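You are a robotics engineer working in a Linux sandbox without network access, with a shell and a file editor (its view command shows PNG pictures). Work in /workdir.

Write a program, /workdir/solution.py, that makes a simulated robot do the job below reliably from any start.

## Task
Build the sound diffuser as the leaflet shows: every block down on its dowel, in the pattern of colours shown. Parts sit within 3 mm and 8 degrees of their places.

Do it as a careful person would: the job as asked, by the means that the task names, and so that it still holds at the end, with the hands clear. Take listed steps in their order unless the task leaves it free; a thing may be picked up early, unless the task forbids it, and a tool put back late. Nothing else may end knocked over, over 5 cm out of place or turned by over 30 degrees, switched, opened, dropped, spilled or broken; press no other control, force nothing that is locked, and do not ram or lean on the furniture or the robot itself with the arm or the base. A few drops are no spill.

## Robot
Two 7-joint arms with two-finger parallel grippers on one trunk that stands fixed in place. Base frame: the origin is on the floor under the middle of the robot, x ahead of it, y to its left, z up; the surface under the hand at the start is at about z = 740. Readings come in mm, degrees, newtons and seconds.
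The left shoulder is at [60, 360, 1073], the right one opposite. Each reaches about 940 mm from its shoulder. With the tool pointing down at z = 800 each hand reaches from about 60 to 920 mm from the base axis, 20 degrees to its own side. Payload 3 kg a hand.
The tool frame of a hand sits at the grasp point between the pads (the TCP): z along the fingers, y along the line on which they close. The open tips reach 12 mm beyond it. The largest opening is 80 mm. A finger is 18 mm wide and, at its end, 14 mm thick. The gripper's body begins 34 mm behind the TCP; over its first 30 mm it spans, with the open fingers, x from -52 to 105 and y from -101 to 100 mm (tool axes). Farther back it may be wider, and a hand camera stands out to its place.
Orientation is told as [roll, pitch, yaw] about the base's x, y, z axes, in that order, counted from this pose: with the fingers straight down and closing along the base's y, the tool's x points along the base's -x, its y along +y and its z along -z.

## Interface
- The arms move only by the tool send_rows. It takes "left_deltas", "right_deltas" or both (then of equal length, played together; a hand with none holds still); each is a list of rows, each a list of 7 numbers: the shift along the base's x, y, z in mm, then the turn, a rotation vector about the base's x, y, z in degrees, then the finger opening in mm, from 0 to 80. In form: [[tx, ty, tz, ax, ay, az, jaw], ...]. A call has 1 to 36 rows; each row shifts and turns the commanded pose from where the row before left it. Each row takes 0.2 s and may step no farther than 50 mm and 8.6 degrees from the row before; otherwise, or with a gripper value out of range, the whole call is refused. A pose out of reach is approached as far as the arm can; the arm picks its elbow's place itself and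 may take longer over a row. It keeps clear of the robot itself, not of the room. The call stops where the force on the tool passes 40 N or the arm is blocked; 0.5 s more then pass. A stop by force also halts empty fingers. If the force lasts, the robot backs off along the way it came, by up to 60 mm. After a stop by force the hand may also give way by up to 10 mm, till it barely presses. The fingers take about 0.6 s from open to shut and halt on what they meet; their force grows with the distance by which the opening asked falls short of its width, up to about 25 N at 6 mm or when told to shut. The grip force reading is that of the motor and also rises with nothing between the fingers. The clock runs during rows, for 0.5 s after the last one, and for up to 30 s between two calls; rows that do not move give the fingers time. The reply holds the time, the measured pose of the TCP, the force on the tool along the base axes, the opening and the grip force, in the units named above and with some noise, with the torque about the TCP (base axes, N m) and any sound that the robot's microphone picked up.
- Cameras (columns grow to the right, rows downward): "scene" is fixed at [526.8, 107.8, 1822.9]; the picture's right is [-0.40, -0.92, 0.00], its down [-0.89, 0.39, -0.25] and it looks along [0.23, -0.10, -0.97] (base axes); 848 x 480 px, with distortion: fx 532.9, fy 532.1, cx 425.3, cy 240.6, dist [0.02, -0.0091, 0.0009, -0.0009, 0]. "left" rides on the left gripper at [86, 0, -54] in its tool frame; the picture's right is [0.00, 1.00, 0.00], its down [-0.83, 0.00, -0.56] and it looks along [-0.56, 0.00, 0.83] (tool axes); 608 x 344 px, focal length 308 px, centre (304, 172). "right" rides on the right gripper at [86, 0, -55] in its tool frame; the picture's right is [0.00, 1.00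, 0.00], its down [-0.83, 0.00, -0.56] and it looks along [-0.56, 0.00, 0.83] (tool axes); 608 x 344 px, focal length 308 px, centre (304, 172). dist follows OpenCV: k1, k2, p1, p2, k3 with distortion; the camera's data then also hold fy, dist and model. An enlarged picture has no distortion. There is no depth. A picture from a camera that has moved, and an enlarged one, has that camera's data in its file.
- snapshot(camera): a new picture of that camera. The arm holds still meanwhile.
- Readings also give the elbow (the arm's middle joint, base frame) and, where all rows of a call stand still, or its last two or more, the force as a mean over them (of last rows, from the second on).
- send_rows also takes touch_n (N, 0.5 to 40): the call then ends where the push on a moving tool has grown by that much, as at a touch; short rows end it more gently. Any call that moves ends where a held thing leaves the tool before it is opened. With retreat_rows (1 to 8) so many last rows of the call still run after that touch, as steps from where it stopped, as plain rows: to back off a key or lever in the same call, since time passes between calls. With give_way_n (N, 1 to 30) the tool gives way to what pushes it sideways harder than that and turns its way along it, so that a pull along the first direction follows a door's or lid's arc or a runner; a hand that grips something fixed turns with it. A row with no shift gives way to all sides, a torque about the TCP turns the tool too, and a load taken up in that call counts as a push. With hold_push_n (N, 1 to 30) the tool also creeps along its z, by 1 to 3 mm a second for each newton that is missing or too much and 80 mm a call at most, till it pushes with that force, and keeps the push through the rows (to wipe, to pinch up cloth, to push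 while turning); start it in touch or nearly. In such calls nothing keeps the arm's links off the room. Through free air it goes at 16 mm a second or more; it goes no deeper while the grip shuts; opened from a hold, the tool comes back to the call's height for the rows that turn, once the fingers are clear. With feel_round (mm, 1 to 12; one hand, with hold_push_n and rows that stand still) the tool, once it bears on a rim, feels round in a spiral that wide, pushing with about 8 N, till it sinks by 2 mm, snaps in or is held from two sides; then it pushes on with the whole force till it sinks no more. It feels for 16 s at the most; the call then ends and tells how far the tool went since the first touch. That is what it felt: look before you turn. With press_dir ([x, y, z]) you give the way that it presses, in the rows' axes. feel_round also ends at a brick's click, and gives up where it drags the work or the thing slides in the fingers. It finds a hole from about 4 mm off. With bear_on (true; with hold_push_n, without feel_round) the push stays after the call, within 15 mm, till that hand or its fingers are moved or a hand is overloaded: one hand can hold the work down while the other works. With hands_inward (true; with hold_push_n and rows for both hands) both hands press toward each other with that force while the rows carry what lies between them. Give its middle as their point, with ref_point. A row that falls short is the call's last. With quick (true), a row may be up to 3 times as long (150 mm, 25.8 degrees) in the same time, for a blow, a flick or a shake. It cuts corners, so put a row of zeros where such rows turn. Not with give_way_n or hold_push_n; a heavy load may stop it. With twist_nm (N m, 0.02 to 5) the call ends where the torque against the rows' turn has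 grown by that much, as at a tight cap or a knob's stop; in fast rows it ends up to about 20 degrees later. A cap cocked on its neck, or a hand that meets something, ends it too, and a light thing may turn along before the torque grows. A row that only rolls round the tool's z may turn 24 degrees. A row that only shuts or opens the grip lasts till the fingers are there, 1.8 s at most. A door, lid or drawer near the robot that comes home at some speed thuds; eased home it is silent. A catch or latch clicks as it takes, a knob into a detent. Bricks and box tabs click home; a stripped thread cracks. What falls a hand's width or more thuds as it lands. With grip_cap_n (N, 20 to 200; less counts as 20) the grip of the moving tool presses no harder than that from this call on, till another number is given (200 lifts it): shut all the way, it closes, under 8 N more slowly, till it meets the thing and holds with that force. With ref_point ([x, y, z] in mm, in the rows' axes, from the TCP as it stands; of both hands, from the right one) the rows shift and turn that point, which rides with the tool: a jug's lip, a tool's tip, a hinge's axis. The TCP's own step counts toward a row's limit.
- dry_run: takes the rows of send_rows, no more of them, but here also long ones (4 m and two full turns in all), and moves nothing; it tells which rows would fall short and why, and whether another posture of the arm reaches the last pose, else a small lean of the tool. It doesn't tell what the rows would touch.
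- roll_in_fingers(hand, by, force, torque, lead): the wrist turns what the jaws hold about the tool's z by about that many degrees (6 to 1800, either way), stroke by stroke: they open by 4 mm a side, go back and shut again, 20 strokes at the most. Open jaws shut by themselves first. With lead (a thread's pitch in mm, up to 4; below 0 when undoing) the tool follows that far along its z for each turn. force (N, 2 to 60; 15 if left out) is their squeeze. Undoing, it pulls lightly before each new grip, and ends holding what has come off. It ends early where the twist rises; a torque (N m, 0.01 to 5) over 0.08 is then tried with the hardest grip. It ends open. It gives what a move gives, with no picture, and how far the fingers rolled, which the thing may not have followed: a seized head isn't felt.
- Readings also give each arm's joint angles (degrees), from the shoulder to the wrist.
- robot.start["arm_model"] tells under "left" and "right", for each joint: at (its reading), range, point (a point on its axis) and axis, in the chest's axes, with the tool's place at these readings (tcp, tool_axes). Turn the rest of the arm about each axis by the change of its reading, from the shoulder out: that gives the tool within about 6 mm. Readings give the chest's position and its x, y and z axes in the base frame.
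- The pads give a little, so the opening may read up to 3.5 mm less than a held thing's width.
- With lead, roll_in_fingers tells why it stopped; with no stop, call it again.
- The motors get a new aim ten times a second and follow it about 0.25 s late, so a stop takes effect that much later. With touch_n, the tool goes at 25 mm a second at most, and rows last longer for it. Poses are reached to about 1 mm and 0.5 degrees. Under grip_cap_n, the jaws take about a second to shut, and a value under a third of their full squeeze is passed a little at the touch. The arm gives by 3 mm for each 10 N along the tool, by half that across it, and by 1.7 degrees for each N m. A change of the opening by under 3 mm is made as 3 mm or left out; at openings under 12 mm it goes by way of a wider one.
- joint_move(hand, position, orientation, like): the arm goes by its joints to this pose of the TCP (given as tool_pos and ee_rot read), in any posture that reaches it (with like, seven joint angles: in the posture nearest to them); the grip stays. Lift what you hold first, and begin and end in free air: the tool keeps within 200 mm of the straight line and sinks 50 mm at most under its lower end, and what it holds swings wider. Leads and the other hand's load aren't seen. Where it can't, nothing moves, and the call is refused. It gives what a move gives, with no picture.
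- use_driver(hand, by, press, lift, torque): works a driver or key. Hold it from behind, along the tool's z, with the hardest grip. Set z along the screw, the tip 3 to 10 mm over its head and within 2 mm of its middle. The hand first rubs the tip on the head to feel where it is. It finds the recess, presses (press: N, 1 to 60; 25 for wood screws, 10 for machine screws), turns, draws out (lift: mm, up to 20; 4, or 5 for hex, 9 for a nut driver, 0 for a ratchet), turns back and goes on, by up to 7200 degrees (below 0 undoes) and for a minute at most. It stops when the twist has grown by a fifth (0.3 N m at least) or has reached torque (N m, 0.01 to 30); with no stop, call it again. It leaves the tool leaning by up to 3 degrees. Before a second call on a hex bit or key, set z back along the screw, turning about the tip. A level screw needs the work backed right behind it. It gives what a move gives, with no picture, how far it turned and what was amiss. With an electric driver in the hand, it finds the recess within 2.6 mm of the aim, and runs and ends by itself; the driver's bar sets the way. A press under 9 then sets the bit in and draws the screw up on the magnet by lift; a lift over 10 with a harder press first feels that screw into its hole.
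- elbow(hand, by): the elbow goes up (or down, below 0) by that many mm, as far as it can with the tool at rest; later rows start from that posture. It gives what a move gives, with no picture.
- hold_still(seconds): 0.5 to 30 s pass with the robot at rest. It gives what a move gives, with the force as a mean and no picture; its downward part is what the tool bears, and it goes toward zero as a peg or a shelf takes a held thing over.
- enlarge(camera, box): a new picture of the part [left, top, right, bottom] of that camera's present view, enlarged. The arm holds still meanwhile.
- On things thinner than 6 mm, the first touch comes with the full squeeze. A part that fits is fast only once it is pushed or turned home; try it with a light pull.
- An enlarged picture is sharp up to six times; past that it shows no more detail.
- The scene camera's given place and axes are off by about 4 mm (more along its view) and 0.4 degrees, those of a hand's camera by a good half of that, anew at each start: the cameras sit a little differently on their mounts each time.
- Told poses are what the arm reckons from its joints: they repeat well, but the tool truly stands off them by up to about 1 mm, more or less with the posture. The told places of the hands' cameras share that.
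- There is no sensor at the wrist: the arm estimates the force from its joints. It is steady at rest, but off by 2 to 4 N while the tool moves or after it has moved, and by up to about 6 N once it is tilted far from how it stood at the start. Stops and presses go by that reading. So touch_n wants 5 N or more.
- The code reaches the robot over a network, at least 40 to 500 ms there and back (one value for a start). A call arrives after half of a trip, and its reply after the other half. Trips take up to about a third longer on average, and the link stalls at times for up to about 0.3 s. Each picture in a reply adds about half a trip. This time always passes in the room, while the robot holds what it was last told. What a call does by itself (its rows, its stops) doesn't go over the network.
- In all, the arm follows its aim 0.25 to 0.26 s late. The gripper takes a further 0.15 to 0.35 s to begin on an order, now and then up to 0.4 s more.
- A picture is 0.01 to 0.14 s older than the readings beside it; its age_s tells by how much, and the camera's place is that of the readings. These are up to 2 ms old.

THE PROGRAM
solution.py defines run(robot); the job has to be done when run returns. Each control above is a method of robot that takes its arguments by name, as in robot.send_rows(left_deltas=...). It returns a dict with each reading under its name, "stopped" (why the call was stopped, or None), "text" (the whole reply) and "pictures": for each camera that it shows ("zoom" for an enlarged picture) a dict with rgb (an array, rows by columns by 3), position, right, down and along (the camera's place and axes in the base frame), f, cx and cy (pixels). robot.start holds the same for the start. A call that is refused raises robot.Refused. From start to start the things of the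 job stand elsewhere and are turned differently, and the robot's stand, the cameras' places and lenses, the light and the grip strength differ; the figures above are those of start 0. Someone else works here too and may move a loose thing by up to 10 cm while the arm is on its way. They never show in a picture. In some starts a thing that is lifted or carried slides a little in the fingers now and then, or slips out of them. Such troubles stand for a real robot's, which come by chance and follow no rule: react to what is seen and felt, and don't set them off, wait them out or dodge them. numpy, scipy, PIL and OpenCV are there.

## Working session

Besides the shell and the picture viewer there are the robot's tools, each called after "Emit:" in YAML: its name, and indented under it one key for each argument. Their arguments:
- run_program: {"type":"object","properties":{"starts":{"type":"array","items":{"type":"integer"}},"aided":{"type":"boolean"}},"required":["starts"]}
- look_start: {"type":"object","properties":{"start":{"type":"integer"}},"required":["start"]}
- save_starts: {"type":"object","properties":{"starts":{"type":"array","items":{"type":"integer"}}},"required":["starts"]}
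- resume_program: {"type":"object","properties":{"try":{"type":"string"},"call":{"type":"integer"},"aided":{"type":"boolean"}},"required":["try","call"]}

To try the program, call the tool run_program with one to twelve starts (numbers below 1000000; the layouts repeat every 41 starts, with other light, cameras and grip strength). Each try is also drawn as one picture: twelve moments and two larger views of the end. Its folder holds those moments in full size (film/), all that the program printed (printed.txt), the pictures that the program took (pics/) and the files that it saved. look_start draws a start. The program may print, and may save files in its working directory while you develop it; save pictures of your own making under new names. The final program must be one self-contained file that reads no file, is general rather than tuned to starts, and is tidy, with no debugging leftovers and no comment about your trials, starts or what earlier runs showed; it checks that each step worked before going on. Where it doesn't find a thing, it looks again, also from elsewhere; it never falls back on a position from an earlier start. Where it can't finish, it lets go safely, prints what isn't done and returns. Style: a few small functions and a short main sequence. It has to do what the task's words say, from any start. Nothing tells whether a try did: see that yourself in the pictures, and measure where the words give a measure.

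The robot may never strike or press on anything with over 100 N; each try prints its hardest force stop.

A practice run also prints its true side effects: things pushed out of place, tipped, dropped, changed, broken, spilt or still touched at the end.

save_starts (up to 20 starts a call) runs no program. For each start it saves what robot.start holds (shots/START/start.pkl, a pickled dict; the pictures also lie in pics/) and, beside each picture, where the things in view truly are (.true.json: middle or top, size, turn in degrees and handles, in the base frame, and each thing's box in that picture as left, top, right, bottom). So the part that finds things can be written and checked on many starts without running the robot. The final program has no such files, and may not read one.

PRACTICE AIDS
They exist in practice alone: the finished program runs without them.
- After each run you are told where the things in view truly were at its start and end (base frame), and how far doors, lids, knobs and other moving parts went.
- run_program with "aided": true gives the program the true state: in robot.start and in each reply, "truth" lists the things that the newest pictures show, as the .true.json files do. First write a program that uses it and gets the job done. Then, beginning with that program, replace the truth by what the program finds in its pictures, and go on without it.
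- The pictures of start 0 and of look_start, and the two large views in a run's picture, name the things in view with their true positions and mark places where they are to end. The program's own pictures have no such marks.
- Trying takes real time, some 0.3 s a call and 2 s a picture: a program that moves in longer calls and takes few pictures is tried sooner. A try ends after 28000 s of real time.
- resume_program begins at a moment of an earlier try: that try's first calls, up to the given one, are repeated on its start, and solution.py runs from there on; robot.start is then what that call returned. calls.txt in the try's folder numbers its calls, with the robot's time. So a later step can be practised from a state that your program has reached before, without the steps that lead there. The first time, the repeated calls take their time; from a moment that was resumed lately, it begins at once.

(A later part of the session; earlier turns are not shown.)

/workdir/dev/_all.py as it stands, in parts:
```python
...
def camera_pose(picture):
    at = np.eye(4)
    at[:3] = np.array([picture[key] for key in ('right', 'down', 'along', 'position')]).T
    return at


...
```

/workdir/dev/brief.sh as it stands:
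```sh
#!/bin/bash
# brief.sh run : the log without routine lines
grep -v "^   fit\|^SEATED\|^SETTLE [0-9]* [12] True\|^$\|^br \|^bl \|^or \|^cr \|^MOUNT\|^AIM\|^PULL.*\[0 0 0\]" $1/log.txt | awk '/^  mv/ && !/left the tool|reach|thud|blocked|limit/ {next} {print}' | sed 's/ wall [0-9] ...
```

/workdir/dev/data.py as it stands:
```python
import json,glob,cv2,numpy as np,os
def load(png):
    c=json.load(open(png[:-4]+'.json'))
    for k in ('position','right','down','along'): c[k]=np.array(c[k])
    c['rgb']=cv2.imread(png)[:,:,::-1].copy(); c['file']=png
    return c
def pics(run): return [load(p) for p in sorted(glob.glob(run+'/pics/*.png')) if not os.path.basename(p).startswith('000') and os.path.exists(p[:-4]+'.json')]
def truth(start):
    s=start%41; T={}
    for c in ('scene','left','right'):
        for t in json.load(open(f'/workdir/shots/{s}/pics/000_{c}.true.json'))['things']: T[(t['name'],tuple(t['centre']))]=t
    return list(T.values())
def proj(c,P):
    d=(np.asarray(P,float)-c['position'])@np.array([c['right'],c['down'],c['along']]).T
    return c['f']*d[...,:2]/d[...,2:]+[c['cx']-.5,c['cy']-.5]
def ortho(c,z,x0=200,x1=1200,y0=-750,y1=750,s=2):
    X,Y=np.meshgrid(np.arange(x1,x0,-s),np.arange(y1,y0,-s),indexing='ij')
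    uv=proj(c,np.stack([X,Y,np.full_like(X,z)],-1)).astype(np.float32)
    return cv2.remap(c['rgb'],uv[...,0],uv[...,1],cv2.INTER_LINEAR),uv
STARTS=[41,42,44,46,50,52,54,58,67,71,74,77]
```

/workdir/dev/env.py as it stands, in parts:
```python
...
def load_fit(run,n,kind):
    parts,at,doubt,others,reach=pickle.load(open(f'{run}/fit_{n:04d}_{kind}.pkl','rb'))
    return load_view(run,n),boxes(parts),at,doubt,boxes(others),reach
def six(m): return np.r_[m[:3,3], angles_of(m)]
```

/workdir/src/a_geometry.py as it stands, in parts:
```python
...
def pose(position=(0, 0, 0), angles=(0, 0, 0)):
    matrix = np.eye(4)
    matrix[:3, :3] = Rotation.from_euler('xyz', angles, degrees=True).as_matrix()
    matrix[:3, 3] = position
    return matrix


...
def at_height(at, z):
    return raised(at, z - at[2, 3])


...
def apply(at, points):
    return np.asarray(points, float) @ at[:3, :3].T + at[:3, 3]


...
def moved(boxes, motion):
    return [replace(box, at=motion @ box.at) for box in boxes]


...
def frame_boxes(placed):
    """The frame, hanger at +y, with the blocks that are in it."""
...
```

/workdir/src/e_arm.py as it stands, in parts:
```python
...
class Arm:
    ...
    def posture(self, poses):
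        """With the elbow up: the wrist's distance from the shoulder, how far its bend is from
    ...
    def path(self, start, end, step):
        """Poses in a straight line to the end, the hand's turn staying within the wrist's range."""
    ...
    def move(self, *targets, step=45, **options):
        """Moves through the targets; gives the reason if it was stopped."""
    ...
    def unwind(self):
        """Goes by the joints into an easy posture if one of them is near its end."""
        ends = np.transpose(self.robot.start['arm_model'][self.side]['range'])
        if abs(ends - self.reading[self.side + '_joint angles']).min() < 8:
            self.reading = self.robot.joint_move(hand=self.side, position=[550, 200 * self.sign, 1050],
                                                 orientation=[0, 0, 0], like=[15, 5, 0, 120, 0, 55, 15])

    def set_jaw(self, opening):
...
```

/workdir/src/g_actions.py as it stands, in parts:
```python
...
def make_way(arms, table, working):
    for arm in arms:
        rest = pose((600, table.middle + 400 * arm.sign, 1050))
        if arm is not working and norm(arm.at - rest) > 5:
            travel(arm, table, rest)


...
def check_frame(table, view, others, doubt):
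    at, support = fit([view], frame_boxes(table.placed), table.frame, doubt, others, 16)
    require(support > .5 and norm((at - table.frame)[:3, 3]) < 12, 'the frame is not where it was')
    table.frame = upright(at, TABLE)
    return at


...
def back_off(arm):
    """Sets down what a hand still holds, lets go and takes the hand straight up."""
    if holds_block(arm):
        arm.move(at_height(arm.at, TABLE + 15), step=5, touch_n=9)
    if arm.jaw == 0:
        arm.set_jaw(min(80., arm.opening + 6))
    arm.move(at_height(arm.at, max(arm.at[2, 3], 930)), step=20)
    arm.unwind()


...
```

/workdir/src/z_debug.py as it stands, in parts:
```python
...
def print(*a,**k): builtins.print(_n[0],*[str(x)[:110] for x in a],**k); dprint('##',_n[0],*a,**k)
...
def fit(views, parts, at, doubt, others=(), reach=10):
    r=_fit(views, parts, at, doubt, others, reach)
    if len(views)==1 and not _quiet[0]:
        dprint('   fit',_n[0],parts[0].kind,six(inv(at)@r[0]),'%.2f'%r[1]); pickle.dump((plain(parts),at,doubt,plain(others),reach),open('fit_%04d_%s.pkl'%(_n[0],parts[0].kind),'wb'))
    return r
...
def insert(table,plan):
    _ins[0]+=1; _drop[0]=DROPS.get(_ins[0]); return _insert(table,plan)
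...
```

View /workdir/runs/022_start16/film.png

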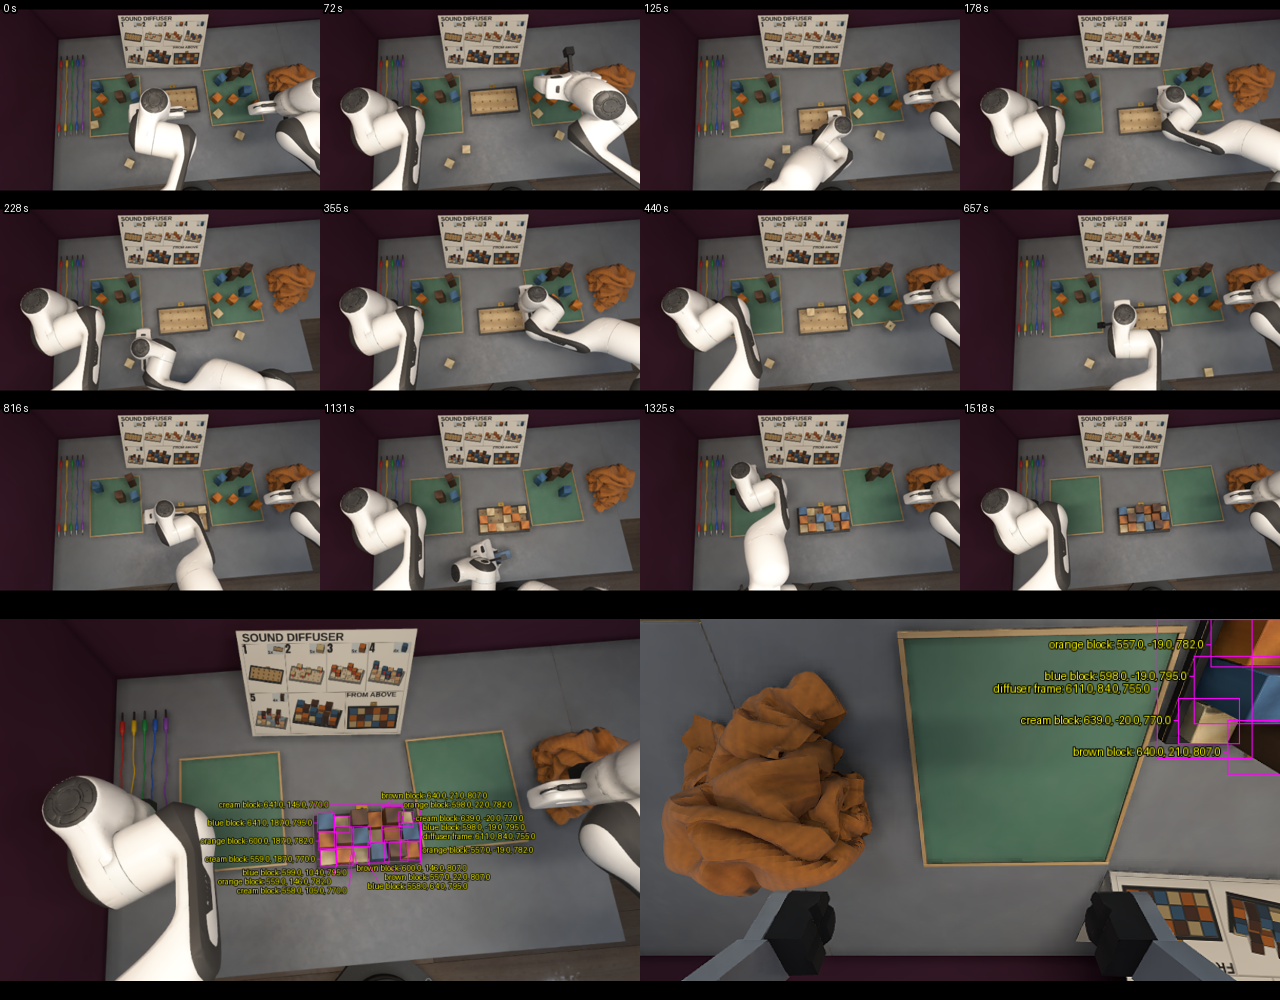

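```bash
cd /workdir && grep -v "^br \|^bl \|^or \|^cr " runs/022_start16/log.txt | head -75 | cut -c1-170; cat dev/t_fitpic.py
```

```text
MOUNT 20 [-85.19   0.3   53.35 145.75   0.03  90.03] [-0.82 -0.71 -2.22]
MOUNT 22 [-85.65  -0.63  55.57 145.77   0.02  90.06] [0.44 0.23 3.63]
FRAME [703.82 122.01 -89.69] 0.57
AIM [ 0.4   0.2  -0.14]
AIM [ 0.23  0.14 -0.04]
FRAME [705.26 120.06 -89.83] 0.89
AIM [-0.06  0.02  0.05]
AIM [-0.08  0.01  0.12]
FRAME [705.23 120.25 -89.86] 0.89
SURVEY 26 18 0
PULL [705.23 120.25 740.     0.     0.   -89.86] [-105  -36    0] []
   fit 29 floor [-0.69  0.73  0.    0.    0.    0.07] 0.97
  mv 30 l t115 [639.3  79.7 808.1   0.    0.  -89.9] err [ 0.4  0.2 -0.4] F [0.6, 1.4, 1.5] w 27.6  
   fit 31 floor [-0.82 -0.61  0.    0.    0.    0.09] 0.68
  mv 32 l t119 [638.2  80.6 769.    0.1   0.  -89.9] err [-0.2  0.4  0.5] F [0.5, 1.9, 2.6] w 27.6  
  mv 34 l t125 [532.7  43.8 769.3   0.1   0.  -90. ] err [-0.4 -0.8  0.2] F [0.9, 0.8, 1.6] w 9.8  
   fit 37 floor [ 1.32  0.39  0.    0.    0.   -0.17] 0.90
PLAN 37 right cream [465. 286. 755.] -> (0, 5) [642. -18. 770.] lean 0>0 grip [0. 9. 0.] 0>0 score 9.6 wall 447
   fit 40 cream [-2.34  0.94 -2.9   0.    0.   -0.83] 1.00
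  mv 41 r t142 [462.2 287.  804.4   0.   -0.1  86.9] err [-0.5  0.3  0.4] F [0.6, 0.8, 1.4] w 49.9  
   fit 42 cream [ 0.03  0.09 -1.36  0.    0.    0.  ] 0.93
  mv 43 r t145 [463.  286.4 764.2   0.   -0.1  86.9] err [ 0.3 -0.4  0.2] F [-0.4, 0.1, 0.7] w 49.9  
   fit 46 cream [-0.38 -0.38  0.46  0.13 -0.95 -0.49] 1.00
   fit 46 floor [ 0.44 -1.6  -0.21  0.01  0.05 -0.06] 0.90
  mv 47 r t158 [639.7 -19.  802.8  -0.2   0.9  90.3] err [-0.7 -0.   0.3] F [-0.1, 0.1, 0.7] w 39.6  
   fit 49 cream [-0.03 -0.05 -0.04 -0.03  0.11 -0.2 ] 0.95
   fit 49 floor [-5.65 -0.16 -0.43  0.04  0.03  0.04] 0.65
  mv 50 r t160 [640.6 -13.1 801.9  -0.2   0.9  90.8] err [ 0.4  0.2 -0.6] F [0.6, 0.9, 0.9] w 39.6  
   fit 52 cream [-0.06 -0.01  0.03 -0.03 -0.09 -0.04] 0.97
   fit 52 floor [ 0.89  0.2  -0.43  0.04  0.02 -0.01] 0.64
  mv 53 r t163 [640.2 -14.2 801.6   0.3   0.4  90.8] err [-0.2 -0.1 -0.9] F [0.1, 1.4, 0.0] w 39.6  
  mv 54 r t165 [640.4 -13.6 794.6  -0.1   0.9  90.8] err [ 0.   0.5 19.1] F [-0.1, 0.3, 0.6] w 39.6 stopped in row 7 (right hand): the force on the tool changed by as muc
  mv 56 r t168 [641.7 -12.7 794.6  -0.1   0.9  90.8] err [ 0.   0.1 19.1] F [-0.8, -0.3, 2.2] w 39.6 stopped in row 7 (right hand): the force on the tool changed by as mu
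  mv 58 r t171 [639.6 -15.6 794.8  -0.1   0.9  90.8] err [ 0.5 -0.2 19.3] F [-0.1, 0.2, 1.3] w 39.6 stopped in row 7 (right hand): the force on the tool changed by as muc
  mv 60 r t174 [641.8 -15.3 794.8  -0.1   0.9  90.8] err [ 0.1  0.1 19.3] F [0.9, 0.3, 0.9] w 39.6 stopped in row 6 (right hand): the force on the tool changed by as muc 
  mv 62 r t177 [639.8 -13.  794.9   0.3   0.6  90.4] err [ 0.7 -0.2 19.4] F [0.3, -1.1, 0.7] w 39.6 stopped in row 8 (right hand): the force on the tool changed by as muc
  mv 64 r t180 [641.1 -13.5 794.5  -0.2   0.6  90.9] err [ 0.7  0.6 19. ] F [0.5, -0.2, -0.4] w 39.6 stopped in row 7 (right hand): the force on the tool changed by as mu
  mv 66 r t183 [642.5 -11.6 794.4  -0.1   1.1  90.9] err [ 0.2  0.5 18.9] F [0.3, 0.9, 2.2] w 39.6 stopped in row 7 (right hand): the force on the tool changed by as muc 
  mv 68 r t187 [638.8 -15.4 794.8  -0.2   0.6  90.4] err [ 0.4  0.6 19.3] F [1.1, 1.7, 1.6] w 39.6 stopped in row 9 (right hand): the force on the tool changed by as muc 
SETTLE 53 16 False 21.9
   fit 71 cream [ 0.09  0.01 -0.03 -0.08  0.29  0.05] 0.99
   fit 71 floor [-0.46  0.04 -0.62  0.03  0.01  0.03] 0.66
  mv 72 r t191 [640.6 -12.7 803.   -0.2   0.6  90.9] err [0.1 1.  0.5] F [-0.1, 0.4, 0.2] w 39.6  
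  mv 73 r t193 [641.  -14.5 794.6   0.3   0.6  90.9] err [ 0.5 -0.8 19.1] F [0.9, 1.1, 1.8] w 39.6 stopped in row 8 (right hand): the force on the tool changed by as muc 
  mv 75 r t196 [641.6 -11.5 794.6  -0.2   0.6  90.4] err [-0.2  0.9 19.1] F [1.0, 0.2, 1.6] w 39.6 stopped in row 7 (right hand): the force on the tool changed by as muc 
  mv 77 r t199 [640.2 -14.5 794.7   0.3   0.6  90.9] err [ 1.   0.5 19.2] F [0.8, 0.1, 1.6] w 39.6 stopped in row 8 (right hand): the force on the tool changed by as muc 
  mv 79 r t202 [643.2 -15.3 794.6  -0.2   0.1  90.9] err [ 1.4 -0.3 19.1] F [1.2, 1.3, 0.6] w 39.6 stopped in row 8 (right hand): the force on the tool changed by as muc 
  mv 81 r t205 [639.5 -11.6 794.6  -0.2   0.6  90.4] err [ 0.3  0.8 19.1] F [0.2, 1.2, 1.5] w 39.6 stopped in row 8 (right hand): the force on the tool changed by as muc 
  mv 83 r t208 [640.4 -13.8 794.7   0.3   0.6  90.9] err [-0.1 -0.1 19.2] F [0.2, 0.0, 1.9] w 39.6 stopped in row 6 (right hand): the force on the tool changed by as muc 
  mv 85 r t211 [642.  -11.3 794.6  -0.2   0.6  90.9] err [-0.4  0.4 19.1] F [0.4, -0.9, 1.5] w 39.6 stopped in row 7 (right hand): the force on the tool changed by as muc
  mv 87 r t215 [639.3 -14.8 794.6  -0.2   0.6  90.4] err [ 0.8  0.8 19.1] F [0.8, -0.1, 2.2] w 39.6 stopped in row 9 (right hand): the force on the tool changed by as muc
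SETTLE 72 16 False 22.1
   fit 91 cream [-0.03 -0.04  0.07  0.01  0.06  0.06] 0.97
  mv 92 r t228 [465.1 285.5 779.    0.2   0.3  88.2] err [ 0.2 -0.3  0.3] F [0.9, 0.5, 0.6] w 39.6  
  mv 93 r t230 [465.6 286.6 764.   -0.2   0.3  88.2] err [0.7 0.8 3.3] F [0.9, -1.1, 7.1] w 39.6  
  mv 95 r t233 [465.6 285.5 795.1  -0.3   0.7  88.2] err [ 0.  -1.  -3.9] F [0.2, -0.1, 1.1] w 44.6  
## 95 Setback: a cream block would not go down on its dowel.
FRAME [600.12  83.47 -89.86] 0.83
STRAY 126 cream [468. 291. 752.] 5 cr 0.79 [466 287]; (array([466., 287., 754.,  -0.,  -1.,  -2.]), 'lean 1', 'hole 0.00 -0.83') 13s

SURVEY 126 18 0
PULL [600.12  83.47 740.     0.     0.   -89.86] [0 0 0] []
PLAN 126 right cream [466. 287. 755.] -> (0, 5) [642. -19. 770.] lean 0>0 grip [0. 9. 0.] 0>0 score 9.6 wall 362
   fit 129 cream [-1.23  0.97 -2.84  0.    0.   -0.36] 1.00
  mv 130 r t339 [464.7 287.7 804.   -0.4  -0.1  87.9] err [0.1 0.1 0. ] F [0.7, 0.6, 0.8] w 49.7  
   fit 131 cream [-0.07  0.09 -1.37  0.    0.   -0.19] 0.89
  mv 132 r t342 [464.2 287.4 764.5   0.1  -0.1  87.4] err [-0.3 -0.3  0.5] F [-0.2, 1.0, 0.5] w 49.7  
   fit 135 cream [-0.55  0.2   0.28 -0.07 -0.99 -0.48] 1.00
   fit 135 floor [-0.56 -0.59 -0.22 -0.    0.15 -0.11] 0.90
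  mv 136 r t355 [640.5 -19.  802.3  -0.1   0.3  90.1] err [-0.2 -0.2 -0.5] F [0.6, 0.9, 0.3] w 39.6  
   fit 138 cream [-0.12 -0.08  0.03 -0.04  0.01 -0.33] 0.98
   fit 138 floor [-0.17 -0.31 -0.29 -0.02  0.22  0.03] 0.88
  mv 139 r t357 [640.3 -18.2 802.5   0.5   1.1  90.9] err [-0.1  0.4 -0.1] F [0.9, 0.6, 1.5] w 39.6  
  mv 140 r t360 [640.7 -18.8 779.5   0.    0.6  90.9] err [ 0.3 -0.2  3.9] F [1.8, 1.1, 2.5] w 39.6 stopped in row 11 (right hand): the force on the tool changed by as mu
SETTLE 139 1 True 0.9
exec(open('/workdir/dev/env.py').read())
run=sys.argv[1]; ims=[]
for a in sys.argv[2:]:
    n,kind=a.split(':'); v,parts,at,doubt,others,reach=load_fit(run,int(n),kind)
    r,s=fit([v],parts,at,doubt,others,reach); p0,_=visible_outline(v,moved(parts,at),others); p,_=visible_outline(v,moved(parts,r),others)
    print(n,kind,len(p),six(inv(at)@r),s)
    im=draw(v,p0,(0,0,255),k=1.5); ims.append(draw(v,p,(0,255,0),k=1.5,im=im))
if len(ims)%2: ims.append(ims[0]*0)
cv2.imwrite('view/a.png',np.vstack([np.hstack(ims[i:i+2]) for i in range(0,len(ims),2)]))
```

```bash
cd /workdir && python3 dev/t_fitpic.py runs/022_start16 46:floor 49:floor 52:floor 138:floor
```

```text
46 floor 240 [ 0.43 -1.6  -0.21  0.01  0.06 -0.06] 0.9008264462809917
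49 floor 274 [-5.66 -0.18 -0.44  0.04  0.03  0.04] 0.6487455197132617
52 floor 284 [ 0.88  0.22 -0.42  0.04  0.03 -0.01] 0.6410256410256411
138 floor 287 [-0.18 -0.31 -0.31 -0.02  0.21  0.02] 0.8780487804878049
```

View /workdir/view/a.png

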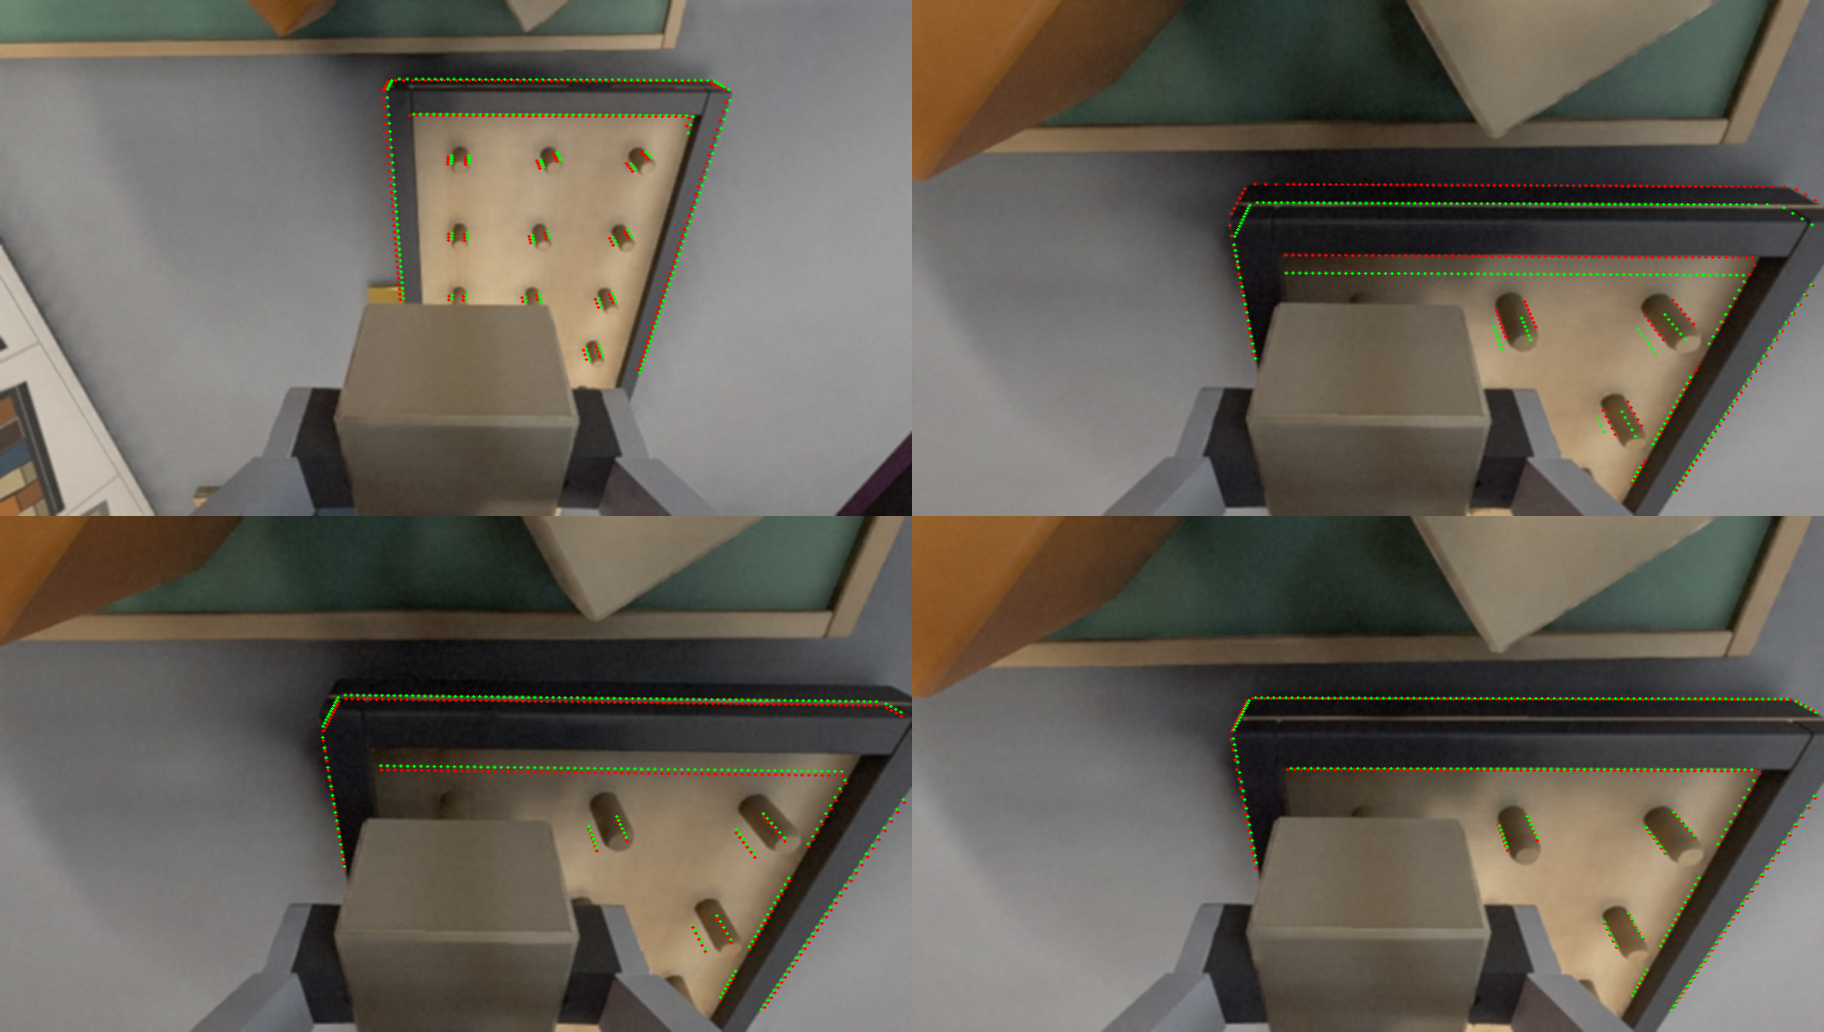

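```bash
cd /workdir && cat > dev/t_reach.py <<'E'
exec(open('/workdir/dev/env.py').read())
kinds=sys.argv[1].split(',')
for run in sys.argv[2:]:
    S=[]
    for f in sorted(glob.glob(run+'/fit_*.pkl')):
        _,n,kind=os.path.basename(f)[:-4].split('_'); n=int(n)
        if kind not in kinds or not os.path.exists(f'{run}/view_{n:04d}.pkl'): continue
        v,parts,at,doubt,others,reach=load_fit(run,n,kind)
        r,s=fit([v],parts,at,doubt,others,reach); r2,s2=fit([v],parts,at,doubt,others,4)
        d=norm(moved(parts,r)[0].centre-moved(parts,r2)[0].centre); S.append(s)
        if d>1 and (s2>s-.1): print(run[-7:],n,kind,six(inv(at)@r),'%.2f'%s,six(inv(at)@r2),'%.2f'%s2)
    print(run,len(S),np.percentile(S,[0,5,25,50]))
E
(timeout 560 python3 dev/t_reach.py floor runs/022_start1[4-7] > /tmp/a.txt 2>&1 &) ; timeout 560 python3 dev/t_reach.py floor runs/022_start1[89] runs/022_start2[01]; sleep 20; cat /tmp/a.txt
```

```text
runs/022_start18 39 [0.75 0.82 0.87 0.89]
runs/022_start19 39 [0.7  0.76 0.86 0.89]
runs/022_start20 39 [0.82 0.85 0.87 0.9 ]
runs/022_start21 39 [0.78 0.8  0.83 0.87]
runs/022_start14 39 [0.8  0.84 0.88 0.91]
runs/022_start15 39 [0.75 0.8  0.85 0.9 ]
start16 49 floor [-5.66 -0.18 -0.44  0.04  0.03  0.04] 0.65 [-0.32 -0.06 -0.32 -0.03  0.16 -0.01] 0.84
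runs/022_start16 43 [0.64 0.66 0.84 0.88]
runs/022_start17 36 [0.75 0.79 0.88 0.9 ]
```

```bash
cd /workdir && python3 - <<'E'
def sub(f,a,b):
    s=open(f).read(); assert s.count(a)==1,(f,a,s.count(a)); open(f,'w').write(s.replace(a,b))
sub('src/e_arm.py','''        """Goes by the joints into an easy posture if one of them is near its end."""
        ends = np.transpose(self.robot.start['arm_model'][self.side]['range'])
        if abs(ends - self.reading[self.side + '_joint angles']).min() < 8:
            self.reading = self.robot.joint_move(hand=self.side, position=[550, 200 * self.sign, 1050],
                                                 orientation=[0, 0, 0], like=[15, 5, 0, 120, 0, 55, 15])
''','''        """The rolling joints can wind against each other; if they have, a joint move up high undoes it."""
        if max(map(abs, self.reading[self.side + '_joint angles'][:5:2])) > 85:
            self.move(at_height(self.at, 1050))
            with suppress(self.robot.Refused):
                self.reading = self.robot.joint_move(hand=self.side, position=[550, 200 * self.sign, 1050],
                                                     orientation=[0, 0, 0], like=[15, 5, 0, 120, 0, 55, 15])
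''')
sub('src/g_actions.py','''    arm.unwind()
''','')
sub('src/g_actions.py','''    for arm in arms:
        rest = pose((600, table.middle + 400 * arm.sign, 1050))
''','''    """Takes all but the working arm aside, and leaves each in an easy posture."""
    for arm in sorted(arms, key=lambda arm: arm is working):
        arm.unwind()
        rest = pose((600, table.middle + 400 * arm.sign, 1050))
''')
sub('src/g_actions.py','''    at, support = fit([view], frame_boxes(table.placed), table.frame, doubt, others, 16)
''','''    at, support = max((fit([view], frame_boxes(table.placed), table.frame, doubt, others, reach) for reach in (16, 4)),
                      key=lambda result: result[1])
''')
E
for s in 15 18 20; do echo == $s; dev/brief.sh runs/022_start$s 170 | grep -v "^PLAN.*lean 0>0" ; done
```

```text
== 15
FRAME [671.89 -77.94 -27.5 ] 0.89
FRAME [671.24 -77.72 -27.46] 0.95
FRAME [671.11 -77.76 -27.43] 0.95
SURVEY 26 18 0
PULL [671.11 -77.76 740 0 0 -27.43] [-75 48 0] []
ELBOW 37 right [234.9, -210.1, 1305.0] [217.1, -199.9, 1311.1] 0.4 49.9
ELBOW 54 left [243.1, 227.2, 1307.8] [226.9, 215.1, 1313.9] 0.7 50.0
 mv 93 l t247 [529.9 295.4 912.2 -0.2 0 -33.6] err [ 43.5 315.5 -0.3] F [-3.4, -1.0, -0.2] w 0.0 the held thing left the tool; the comman ['heard: thud']
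## 93 Setback: the left arm the held thing left the tool; the commanded pose is now the measured one.
FRAME [596.57 -29.72 -27.45] 0.90
STRAY 126 cream [531 309 752.] 6 cr 0.72 [533 305]; ([533  305  764  5  -1  65.]), 'lean 5', 'hole 0.00 -0.86') 10s
SURVEY 126 15 3
PLAN 126 left cream [533 305 764.] -> None [ 396 -144 755.] lean 5>0 grip [0 9 0.] 5>0 score 16.2
STRAY 149 cream [ 396 -144 755.] 5 cr 0.74 [ 396 -144]; ([ 396  -144  752  -0  0  -0.]), 'lean 0', 'hole 0.00 -0.86') 9s
 mv 173 r t465 [ 664.5 -145.2 909.2 -0.1 0 19.3] err [ -41.5 -103.9 0.2] F [-0.1, 0.0, -0.4] w 0.0 the held thing left the tool; the comm 
## 173 Setback: the right arm the held thing left the tool; the commanded pose is now the measured one.
FRAME [597.39 -29.95 -27.45] 0.86
ELBOW 202 right [281.9, -393.0, 1310.0] [278.0, -373.0, 1316.1] 0.1 80.0
ELBOW 205 right [292.1, -332.0, 1301.1] [283.1, -312.0, 1305.9] 0.3 80.0
ELBOW 208 right [353.9, -327.2, 1211.9] [347.0, -307.0, 1219.0] 1.5 80.0
STRAY 210 cream [ 675 -123 779.] 6 cr 0.53 [ 685 -117]; ([ 685  -117  787  89  -18  150.]), 'lean 89', 'hole 0.09 0.00') 13s
SURVEY 210 14 4
PLAN 210 right cream [ 685 -117 787.] -> None [333 -18 760.] lean 89>90 grip [-6 9 0.] 18>0 score -30.7
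STRAY 237 cream [333 -18 760.] 7 cr 0.77 [333 -18]; ([333  -18  759  -90  -0  10.]), 'lean 90', 'hole 0.00 -0.05') 12s
PLAN 237 right cream [333 -18 759.] -> None [ 312 -207 755.] lean 90>0 grip [-12 9 0.] 60>30 score 1.7
ELBOW 239 right [212.1, -199.0, 1312.9] [192.1, -190.0, 1318.9] 0.4 49.7
ELBOW 252 right [-18.0, -323.0, 1388.1] [-8.1, -340.0, 1391.9] 0.1 79.7
STRAY 256 cream [ 312 -207 755.] 2 cr 0.76 [ 312 -207]; ([ 312  -207  754  -0  -2  0.]), 'lean 2', 'hole 0.00 -0.16') 5s
 mv 264 l t714 [ 311.4 -207.2 897.3 -0.1 -0.1 -90.3] err [-396 -166.2 -12.7] F [-3.0, -2.1, -0.2] w 0.0 the held thing left the tool; the comman 
## 264 Setback: the left arm the held thing left the tool; the commanded pose is now the measured one.
FRAME [597.11 -29.73 -27.47] 0.88
STRAY 289 cream [ 324 -213 761.] 10 cr 0.86 [ 322 -213]; ([ 322  -213  760  -89  1  42.]), 'lean 89', 'hole 0.09 0.00') 15s
SURVEY 289 14 4
PLAN 289 right cream [ 322 -213 760.] -> None [ 396 -144 755.] lean 89>0 grip [-12 9 0.] 59>30 score 1.6
ELBOW 290 right [20.0, -301.9, 1392.0] [49.2, -317.0, 1396.8] 0.4 49.7
 mv 297 r t819 [ 316.2 -206.8 873.3 1.5 58.3 132.1] err [-92.1 -63.4 -55.8] F [-2.3, -0.1, 0.0] w 17.4 the held thing left the tool; the comma 
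## 297 Setback: the right arm the held thing left the tool; the commanded pose is now the measured one.
FRAME [597.19 -29.61 -27.41] 0.88
STRAY 323 cream [ 297 -204 770.] 10 cr 0.92 [ 298 -201]; ([ 298  -201  759  60  -89  -104.]), 'lean 90', 'hole 0.09 0.00') 12s
SURVEY 323 14 4
PLAN 323 right cream [ 298 -201 759.] -> None [312 171 755.] lean 90>0 grip [-12 9 0.] 60>30 score -0.4
ELBOW 339 left [6.0, 310.9, 1390.9] [21.1, 330.0, 1395.8] 0.3 80.0
STRAY 343 cream [312 171 755.] 3 cr 0.79 [313 172]; ([ 313  172  754  1  2  -180.]), 'lean 2', 'hole 0.00 -0.28') 3s
ELBOW 345 right [198.0, -219.0, 1334.0] [176.2, -209.2, 1338.0] 0.9 49.7
## 349 Setback: a cream block is not where it was.
FRAME [597.06 -29.8 -27.45] 0.88
STRAY 381 cream [387 201 752.] 5 cr 0.77 [390 206]; ([390  206  754  -1  -0  70.]), 'lean 1', 'hole 0.00 -0.42') 6s
SURVEY 381 14 4
ELBOW 383 right [246.2, -201.1, 1288.9] [232.0, -193.9, 1295.0] 0.4 49.7
ELBOW 415 left [268.0, 401.0, 1321.1] [265.9, 376.0, 1325.9] 0.2 50.0
ELBOW 489 right [293.0, -316.1, 1296.8] [279.9, -383.1, 1313.1] 1.0 49.6
FRAME [596.72 -30.6 -27.6 ] 0.81
## 630 cpu 367 j -40..49 -26..60 -37..58 62..168 -80..40 12..121 -179..80
== 18
FRAME [686.79 53.73 -81.82] 0.74
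FRAME [688.2 53.67 -81.74] 0.88
FRAME [688.34 53.48 -81.7 ] 0.88
SURVEY 26 18 0
PULL [688.34 53.48 740 0 0 -81.7 ] [-75 -12 0] []
ELBOW 38 left [234.0, 269.1, 1333.8] [217.9, 252.0, 1338.0] 0.5 50.0
 mv 189 r t519 [ 459.3 -185.8 913.8 0.3 -0.1 90.2] err [ 0.3 -0.4 62.1] F [0.0, -0.1, 1.2] w 29.8 the held thing left the tool; the comma 
## 189 Setback: the right arm the held thing left the tool; the commanded pose is now the measured one.
FRAME [616.89 43.47 -82.53] 0.82
STRAY 219 brown [ 342 -150 752.] 4 br 0.95 [ 362 -166]; ([ 362  -166  760  -90  -0  59.]), 'lean 90', 'hole 0.18 0.00') 7s
SURVEY 219 9 9
PLAN 219 left brown [ 362 -166 760.] -> None [438 -18 760.] lean 90>90 grip [ 6 -43.5 0 ] 1>0 score -25.1
ELBOW 221 left [249.0, 214.1, 1296.0] [191.8, 179.2, 1311.0] 0.6 49.5
STRAY 248 brown [438 -18 760.] 7 br 0.98 [438 -18]; ([438  -18  760  -99  90  1.]), 'lean 90', 'hole 0.14 0.00') 13s
PLAN 248 right brown [438 -18 760.] -> None [ 459 -186 792.] lean 90>0 grip [-6 43.5 0 ] 42>48 score 8.0
## 252 Setback: a brown block is not where it was.
FRAME [616.98 43.6 -82.5 ] 0.83
STRAY 287 brown [468 30 770.] 7 br 0.90 [469 65]; ([ 469  65  760  -101  90  -2.]), 'lean 90', 'hole 0.02 0.00') 23s
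SURVEY 287 9 9
PLAN 287 right brown [469 65 760.] -> None [ 438 -144 792.] lean 90>0 grip [-18 43.5 0 ] 30>60 score 5.7
STRAY 312 brown [ 438 -144 792.5] 6 br 0.96 [ 440 -143]; ([ 440  -143  792  -0  -0  1.]), 'lean 0', 'hole 0.00 -0.33') 8s
ELBOW 313 right [277.9, -251.8, 1290.0] [279.8, -265.1, 1294.9] 0.3 49.8
SETTLE 373 11 True -0.2
ELBOW 404 left [238.0, 225.0, 1311.0] [216.2, 208.1, 1317.2] 0.6 49.8
 mv 411 l t1150 [ 440.2 -143.3 941.1 -0 0.1 -89.5] err [-168.4 -248.1 -39.9] F [-0.7, 0.4, 0.1] w 3.1 the held thing left the tool; the comman 
## 411 Setback: the left arm the held thing left the tool; the commanded pose is now the measured one.
FRAME [616.95 43.49 -82.44] 0.80
STRAY 439 brown [ 351 -141 752.] 4 br 1.00 [ 373 -145]; ([ 373  -145  760  -152  -90  154.]), 'lean 90', 'hole 0.28 0.00') 9s
SURVEY 439 4 14
PLAN 439 left brown [ 373 -145 760.] -> None [312 108 792.] lean 90>0 grip [-6 43.5 0 ] 30>60 score 3.0
ELBOW 441 left [181.0, 236.1, 1350.2] [161.0, 228.0, 1354.1] 0.2 50.0
ELBOW 456 left [4.1, 315.0, 1391.8] [28.0, 334.9, 1396.9] 0.5 79.7
STRAY 462 brown [312 108 792.5] 4 br 0.63 [313 108]; ([313  108  791  0  0  1.]), 'lean 0', 'hole 0.00 -0.14') 8s
 mv 469 l t1332 [777 330.9 948.9 -0.1 -0.2 -69.8] err [167.8 226 -32.6] F [-0.4, 0.0, 0.0] w 0.0 the held thing left the tool; the comman 
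## 469 Setback: the left arm the held thing left the tool; the commanded pose is now the measured one.
FRAME [616.67 43.59 -82.47] 0.80
STRAY 496 brown [801 273 752.] 11 br 0.79 [807 249]; ([807  249  771  -46  -90  153.]), 'lean 90', 'hole 0.38 -0.04') 27s
SURVEY 496 4 14
PLAN 496 left brown [807 249 771.] -> None [333 -39 760.] lean 90>90 grip [-6 0 0.] 0>0 score -21.3
STRAY 523 brown [333 -39 760.] 7 br 0.96 [334 -38]; ([334  -38  760  90  -0  45.]), 'lean 90', 'hole -0.06 -0.11') 13s
PLAN 523 left brown [334 -38 760.] -> None [417 255 792.] lean 90>0 grip [ 6 43.5 0 ] 30>60 score 10.8
ELBOW 525 left [246.9, 242.0, 1313.1] [227.9, 227.9, 1320.0] 0.1 49.8
STRAY 548 brown [417 255 792.5] 5 br 0.67 [418 255]; ([418  255  791  0  0  0.]), 'lean 0', 'hole 0.00 -0.63') 9s
ELBOW 566 right [192.1, -263.0, 1355.9] [164.0, -248.1, 1360.9] 0.5 49.8
FRAME [616.88 44.25 -82.49] 0.86
## 623 cpu 376 j -24..52 -21..61 -33..46 68..165 -80..41 10..119 -180..100
== 20
FRAME [684.26 71.99 22.61] 0.61
FRAME [683.57 71.42 22.35] 0.84
FRAME [684.04 71.59 22.31] 0.98
SURVEY 26 18 0
PULL [684.04 71.59 740 0 0 22.31] [-75 -60 0] []
## 41 Setback: a cream block is not where it was.
FRAME [607.8 13.2 22.93] 0.95
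STRAY 75 cream [639 471 752.] 7 cr 0.68 [642 468]; ([642  468  762  0  -1  -10.]), 'lean 1', 'hole 0.00 -1.09') 11s
SURVEY 75 18 0
SETTLE 165 7 True 0.1
ELBOW 254 right [290.1, -410.1, 1299.1] [289.0, -390.9, 1304.0] 0.3 49.5
 mv 294 r t720 [ 819.7 -158.9 923 0.4 12 -89.6] err [ 113.6 -204.3 -38.9] F [1.5, 1.3, -1.4] w 0.0 the held thing left the tool; the comma 
## 294 Setback: the right arm the held thing left the tool; the commanded pose is now the measured one.
FRAME [607.68 13.04 23.44] 0.86
STRAY 317 blue [ 819 -150 752.] 9 bl 0.84 [ 822 -148]; ([ 822  -148  788  0  -0  6.]), 'lean 1', 'hole 0.00 -0.84') 12s
SURVEY 317 5 13
 mv 373 r t917 [ 821.8 -252.5 936.2 0 -0.1 92.6] err [ 271.3 -241.9 -45.1] F [-0.1, 0.3, -2.6] w 0.0 the held thing left the tool; the comma 
## 373 Setback: the right arm the held thing left the tool; the commanded pose is now the measured one.
FRAME [607.88 13.18 23.52] 0.85
STRAY 398 brown [ 828 -258 752.] 10 br 0.93 [ 822 -251]; ([ 822  -251  801  0  -0  4.]), 'lean 0', 'hole 0.00 -0.31') 11s
SURVEY 398 2 16
FRAME [607.97 13.25 23.53] 0.82
## 441 cpu 252 j -33..28 -4..64 -10..40 57..154 -37..23 8..119 -181..98
```

```bash
cd /workdir && cat > dev/t_edge.py <<'E'
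exec(open('/workdir/dev/env.py').read())
ims=[]
for s in range(0,40,2):
    c=load(f'/workdir/shots/{s}/pics/000_scene.png'); cam=camera_pose(c)
    G=np.stack(np.meshgrid(np.arange(1100,0,-5.),np.arange(800,-800,-5.),indexing='ij'),-1)
    P=apply(inv(cam),np.insert(G,2,740,2)); u=(P[...,:2]/P[...,2:]*c['f']+(c['cx'],c['cy'])).astype(np.float32)
    im=cv2.remap(c['rgb'][:,:,::-1].copy(),u,None,cv2.INTER_LINEAR)
    im=(255*(im/255)**.7).astype(np.uint8)
    for x,col in((270,(0,255,0)),(170,(0,255,255))): im[int((1100-x)/5)]=col
    cv2.putText(im,str(s),(5,15),0,.5,(255,255,255)); ims.append(im)
cv2.imwrite('view/a.png',np.vstack([np.hstack(ims[i:i+5]) for i in range(0,20,5)]))
E
python3 dev/t_edge.py
```

```text
(no output)
```

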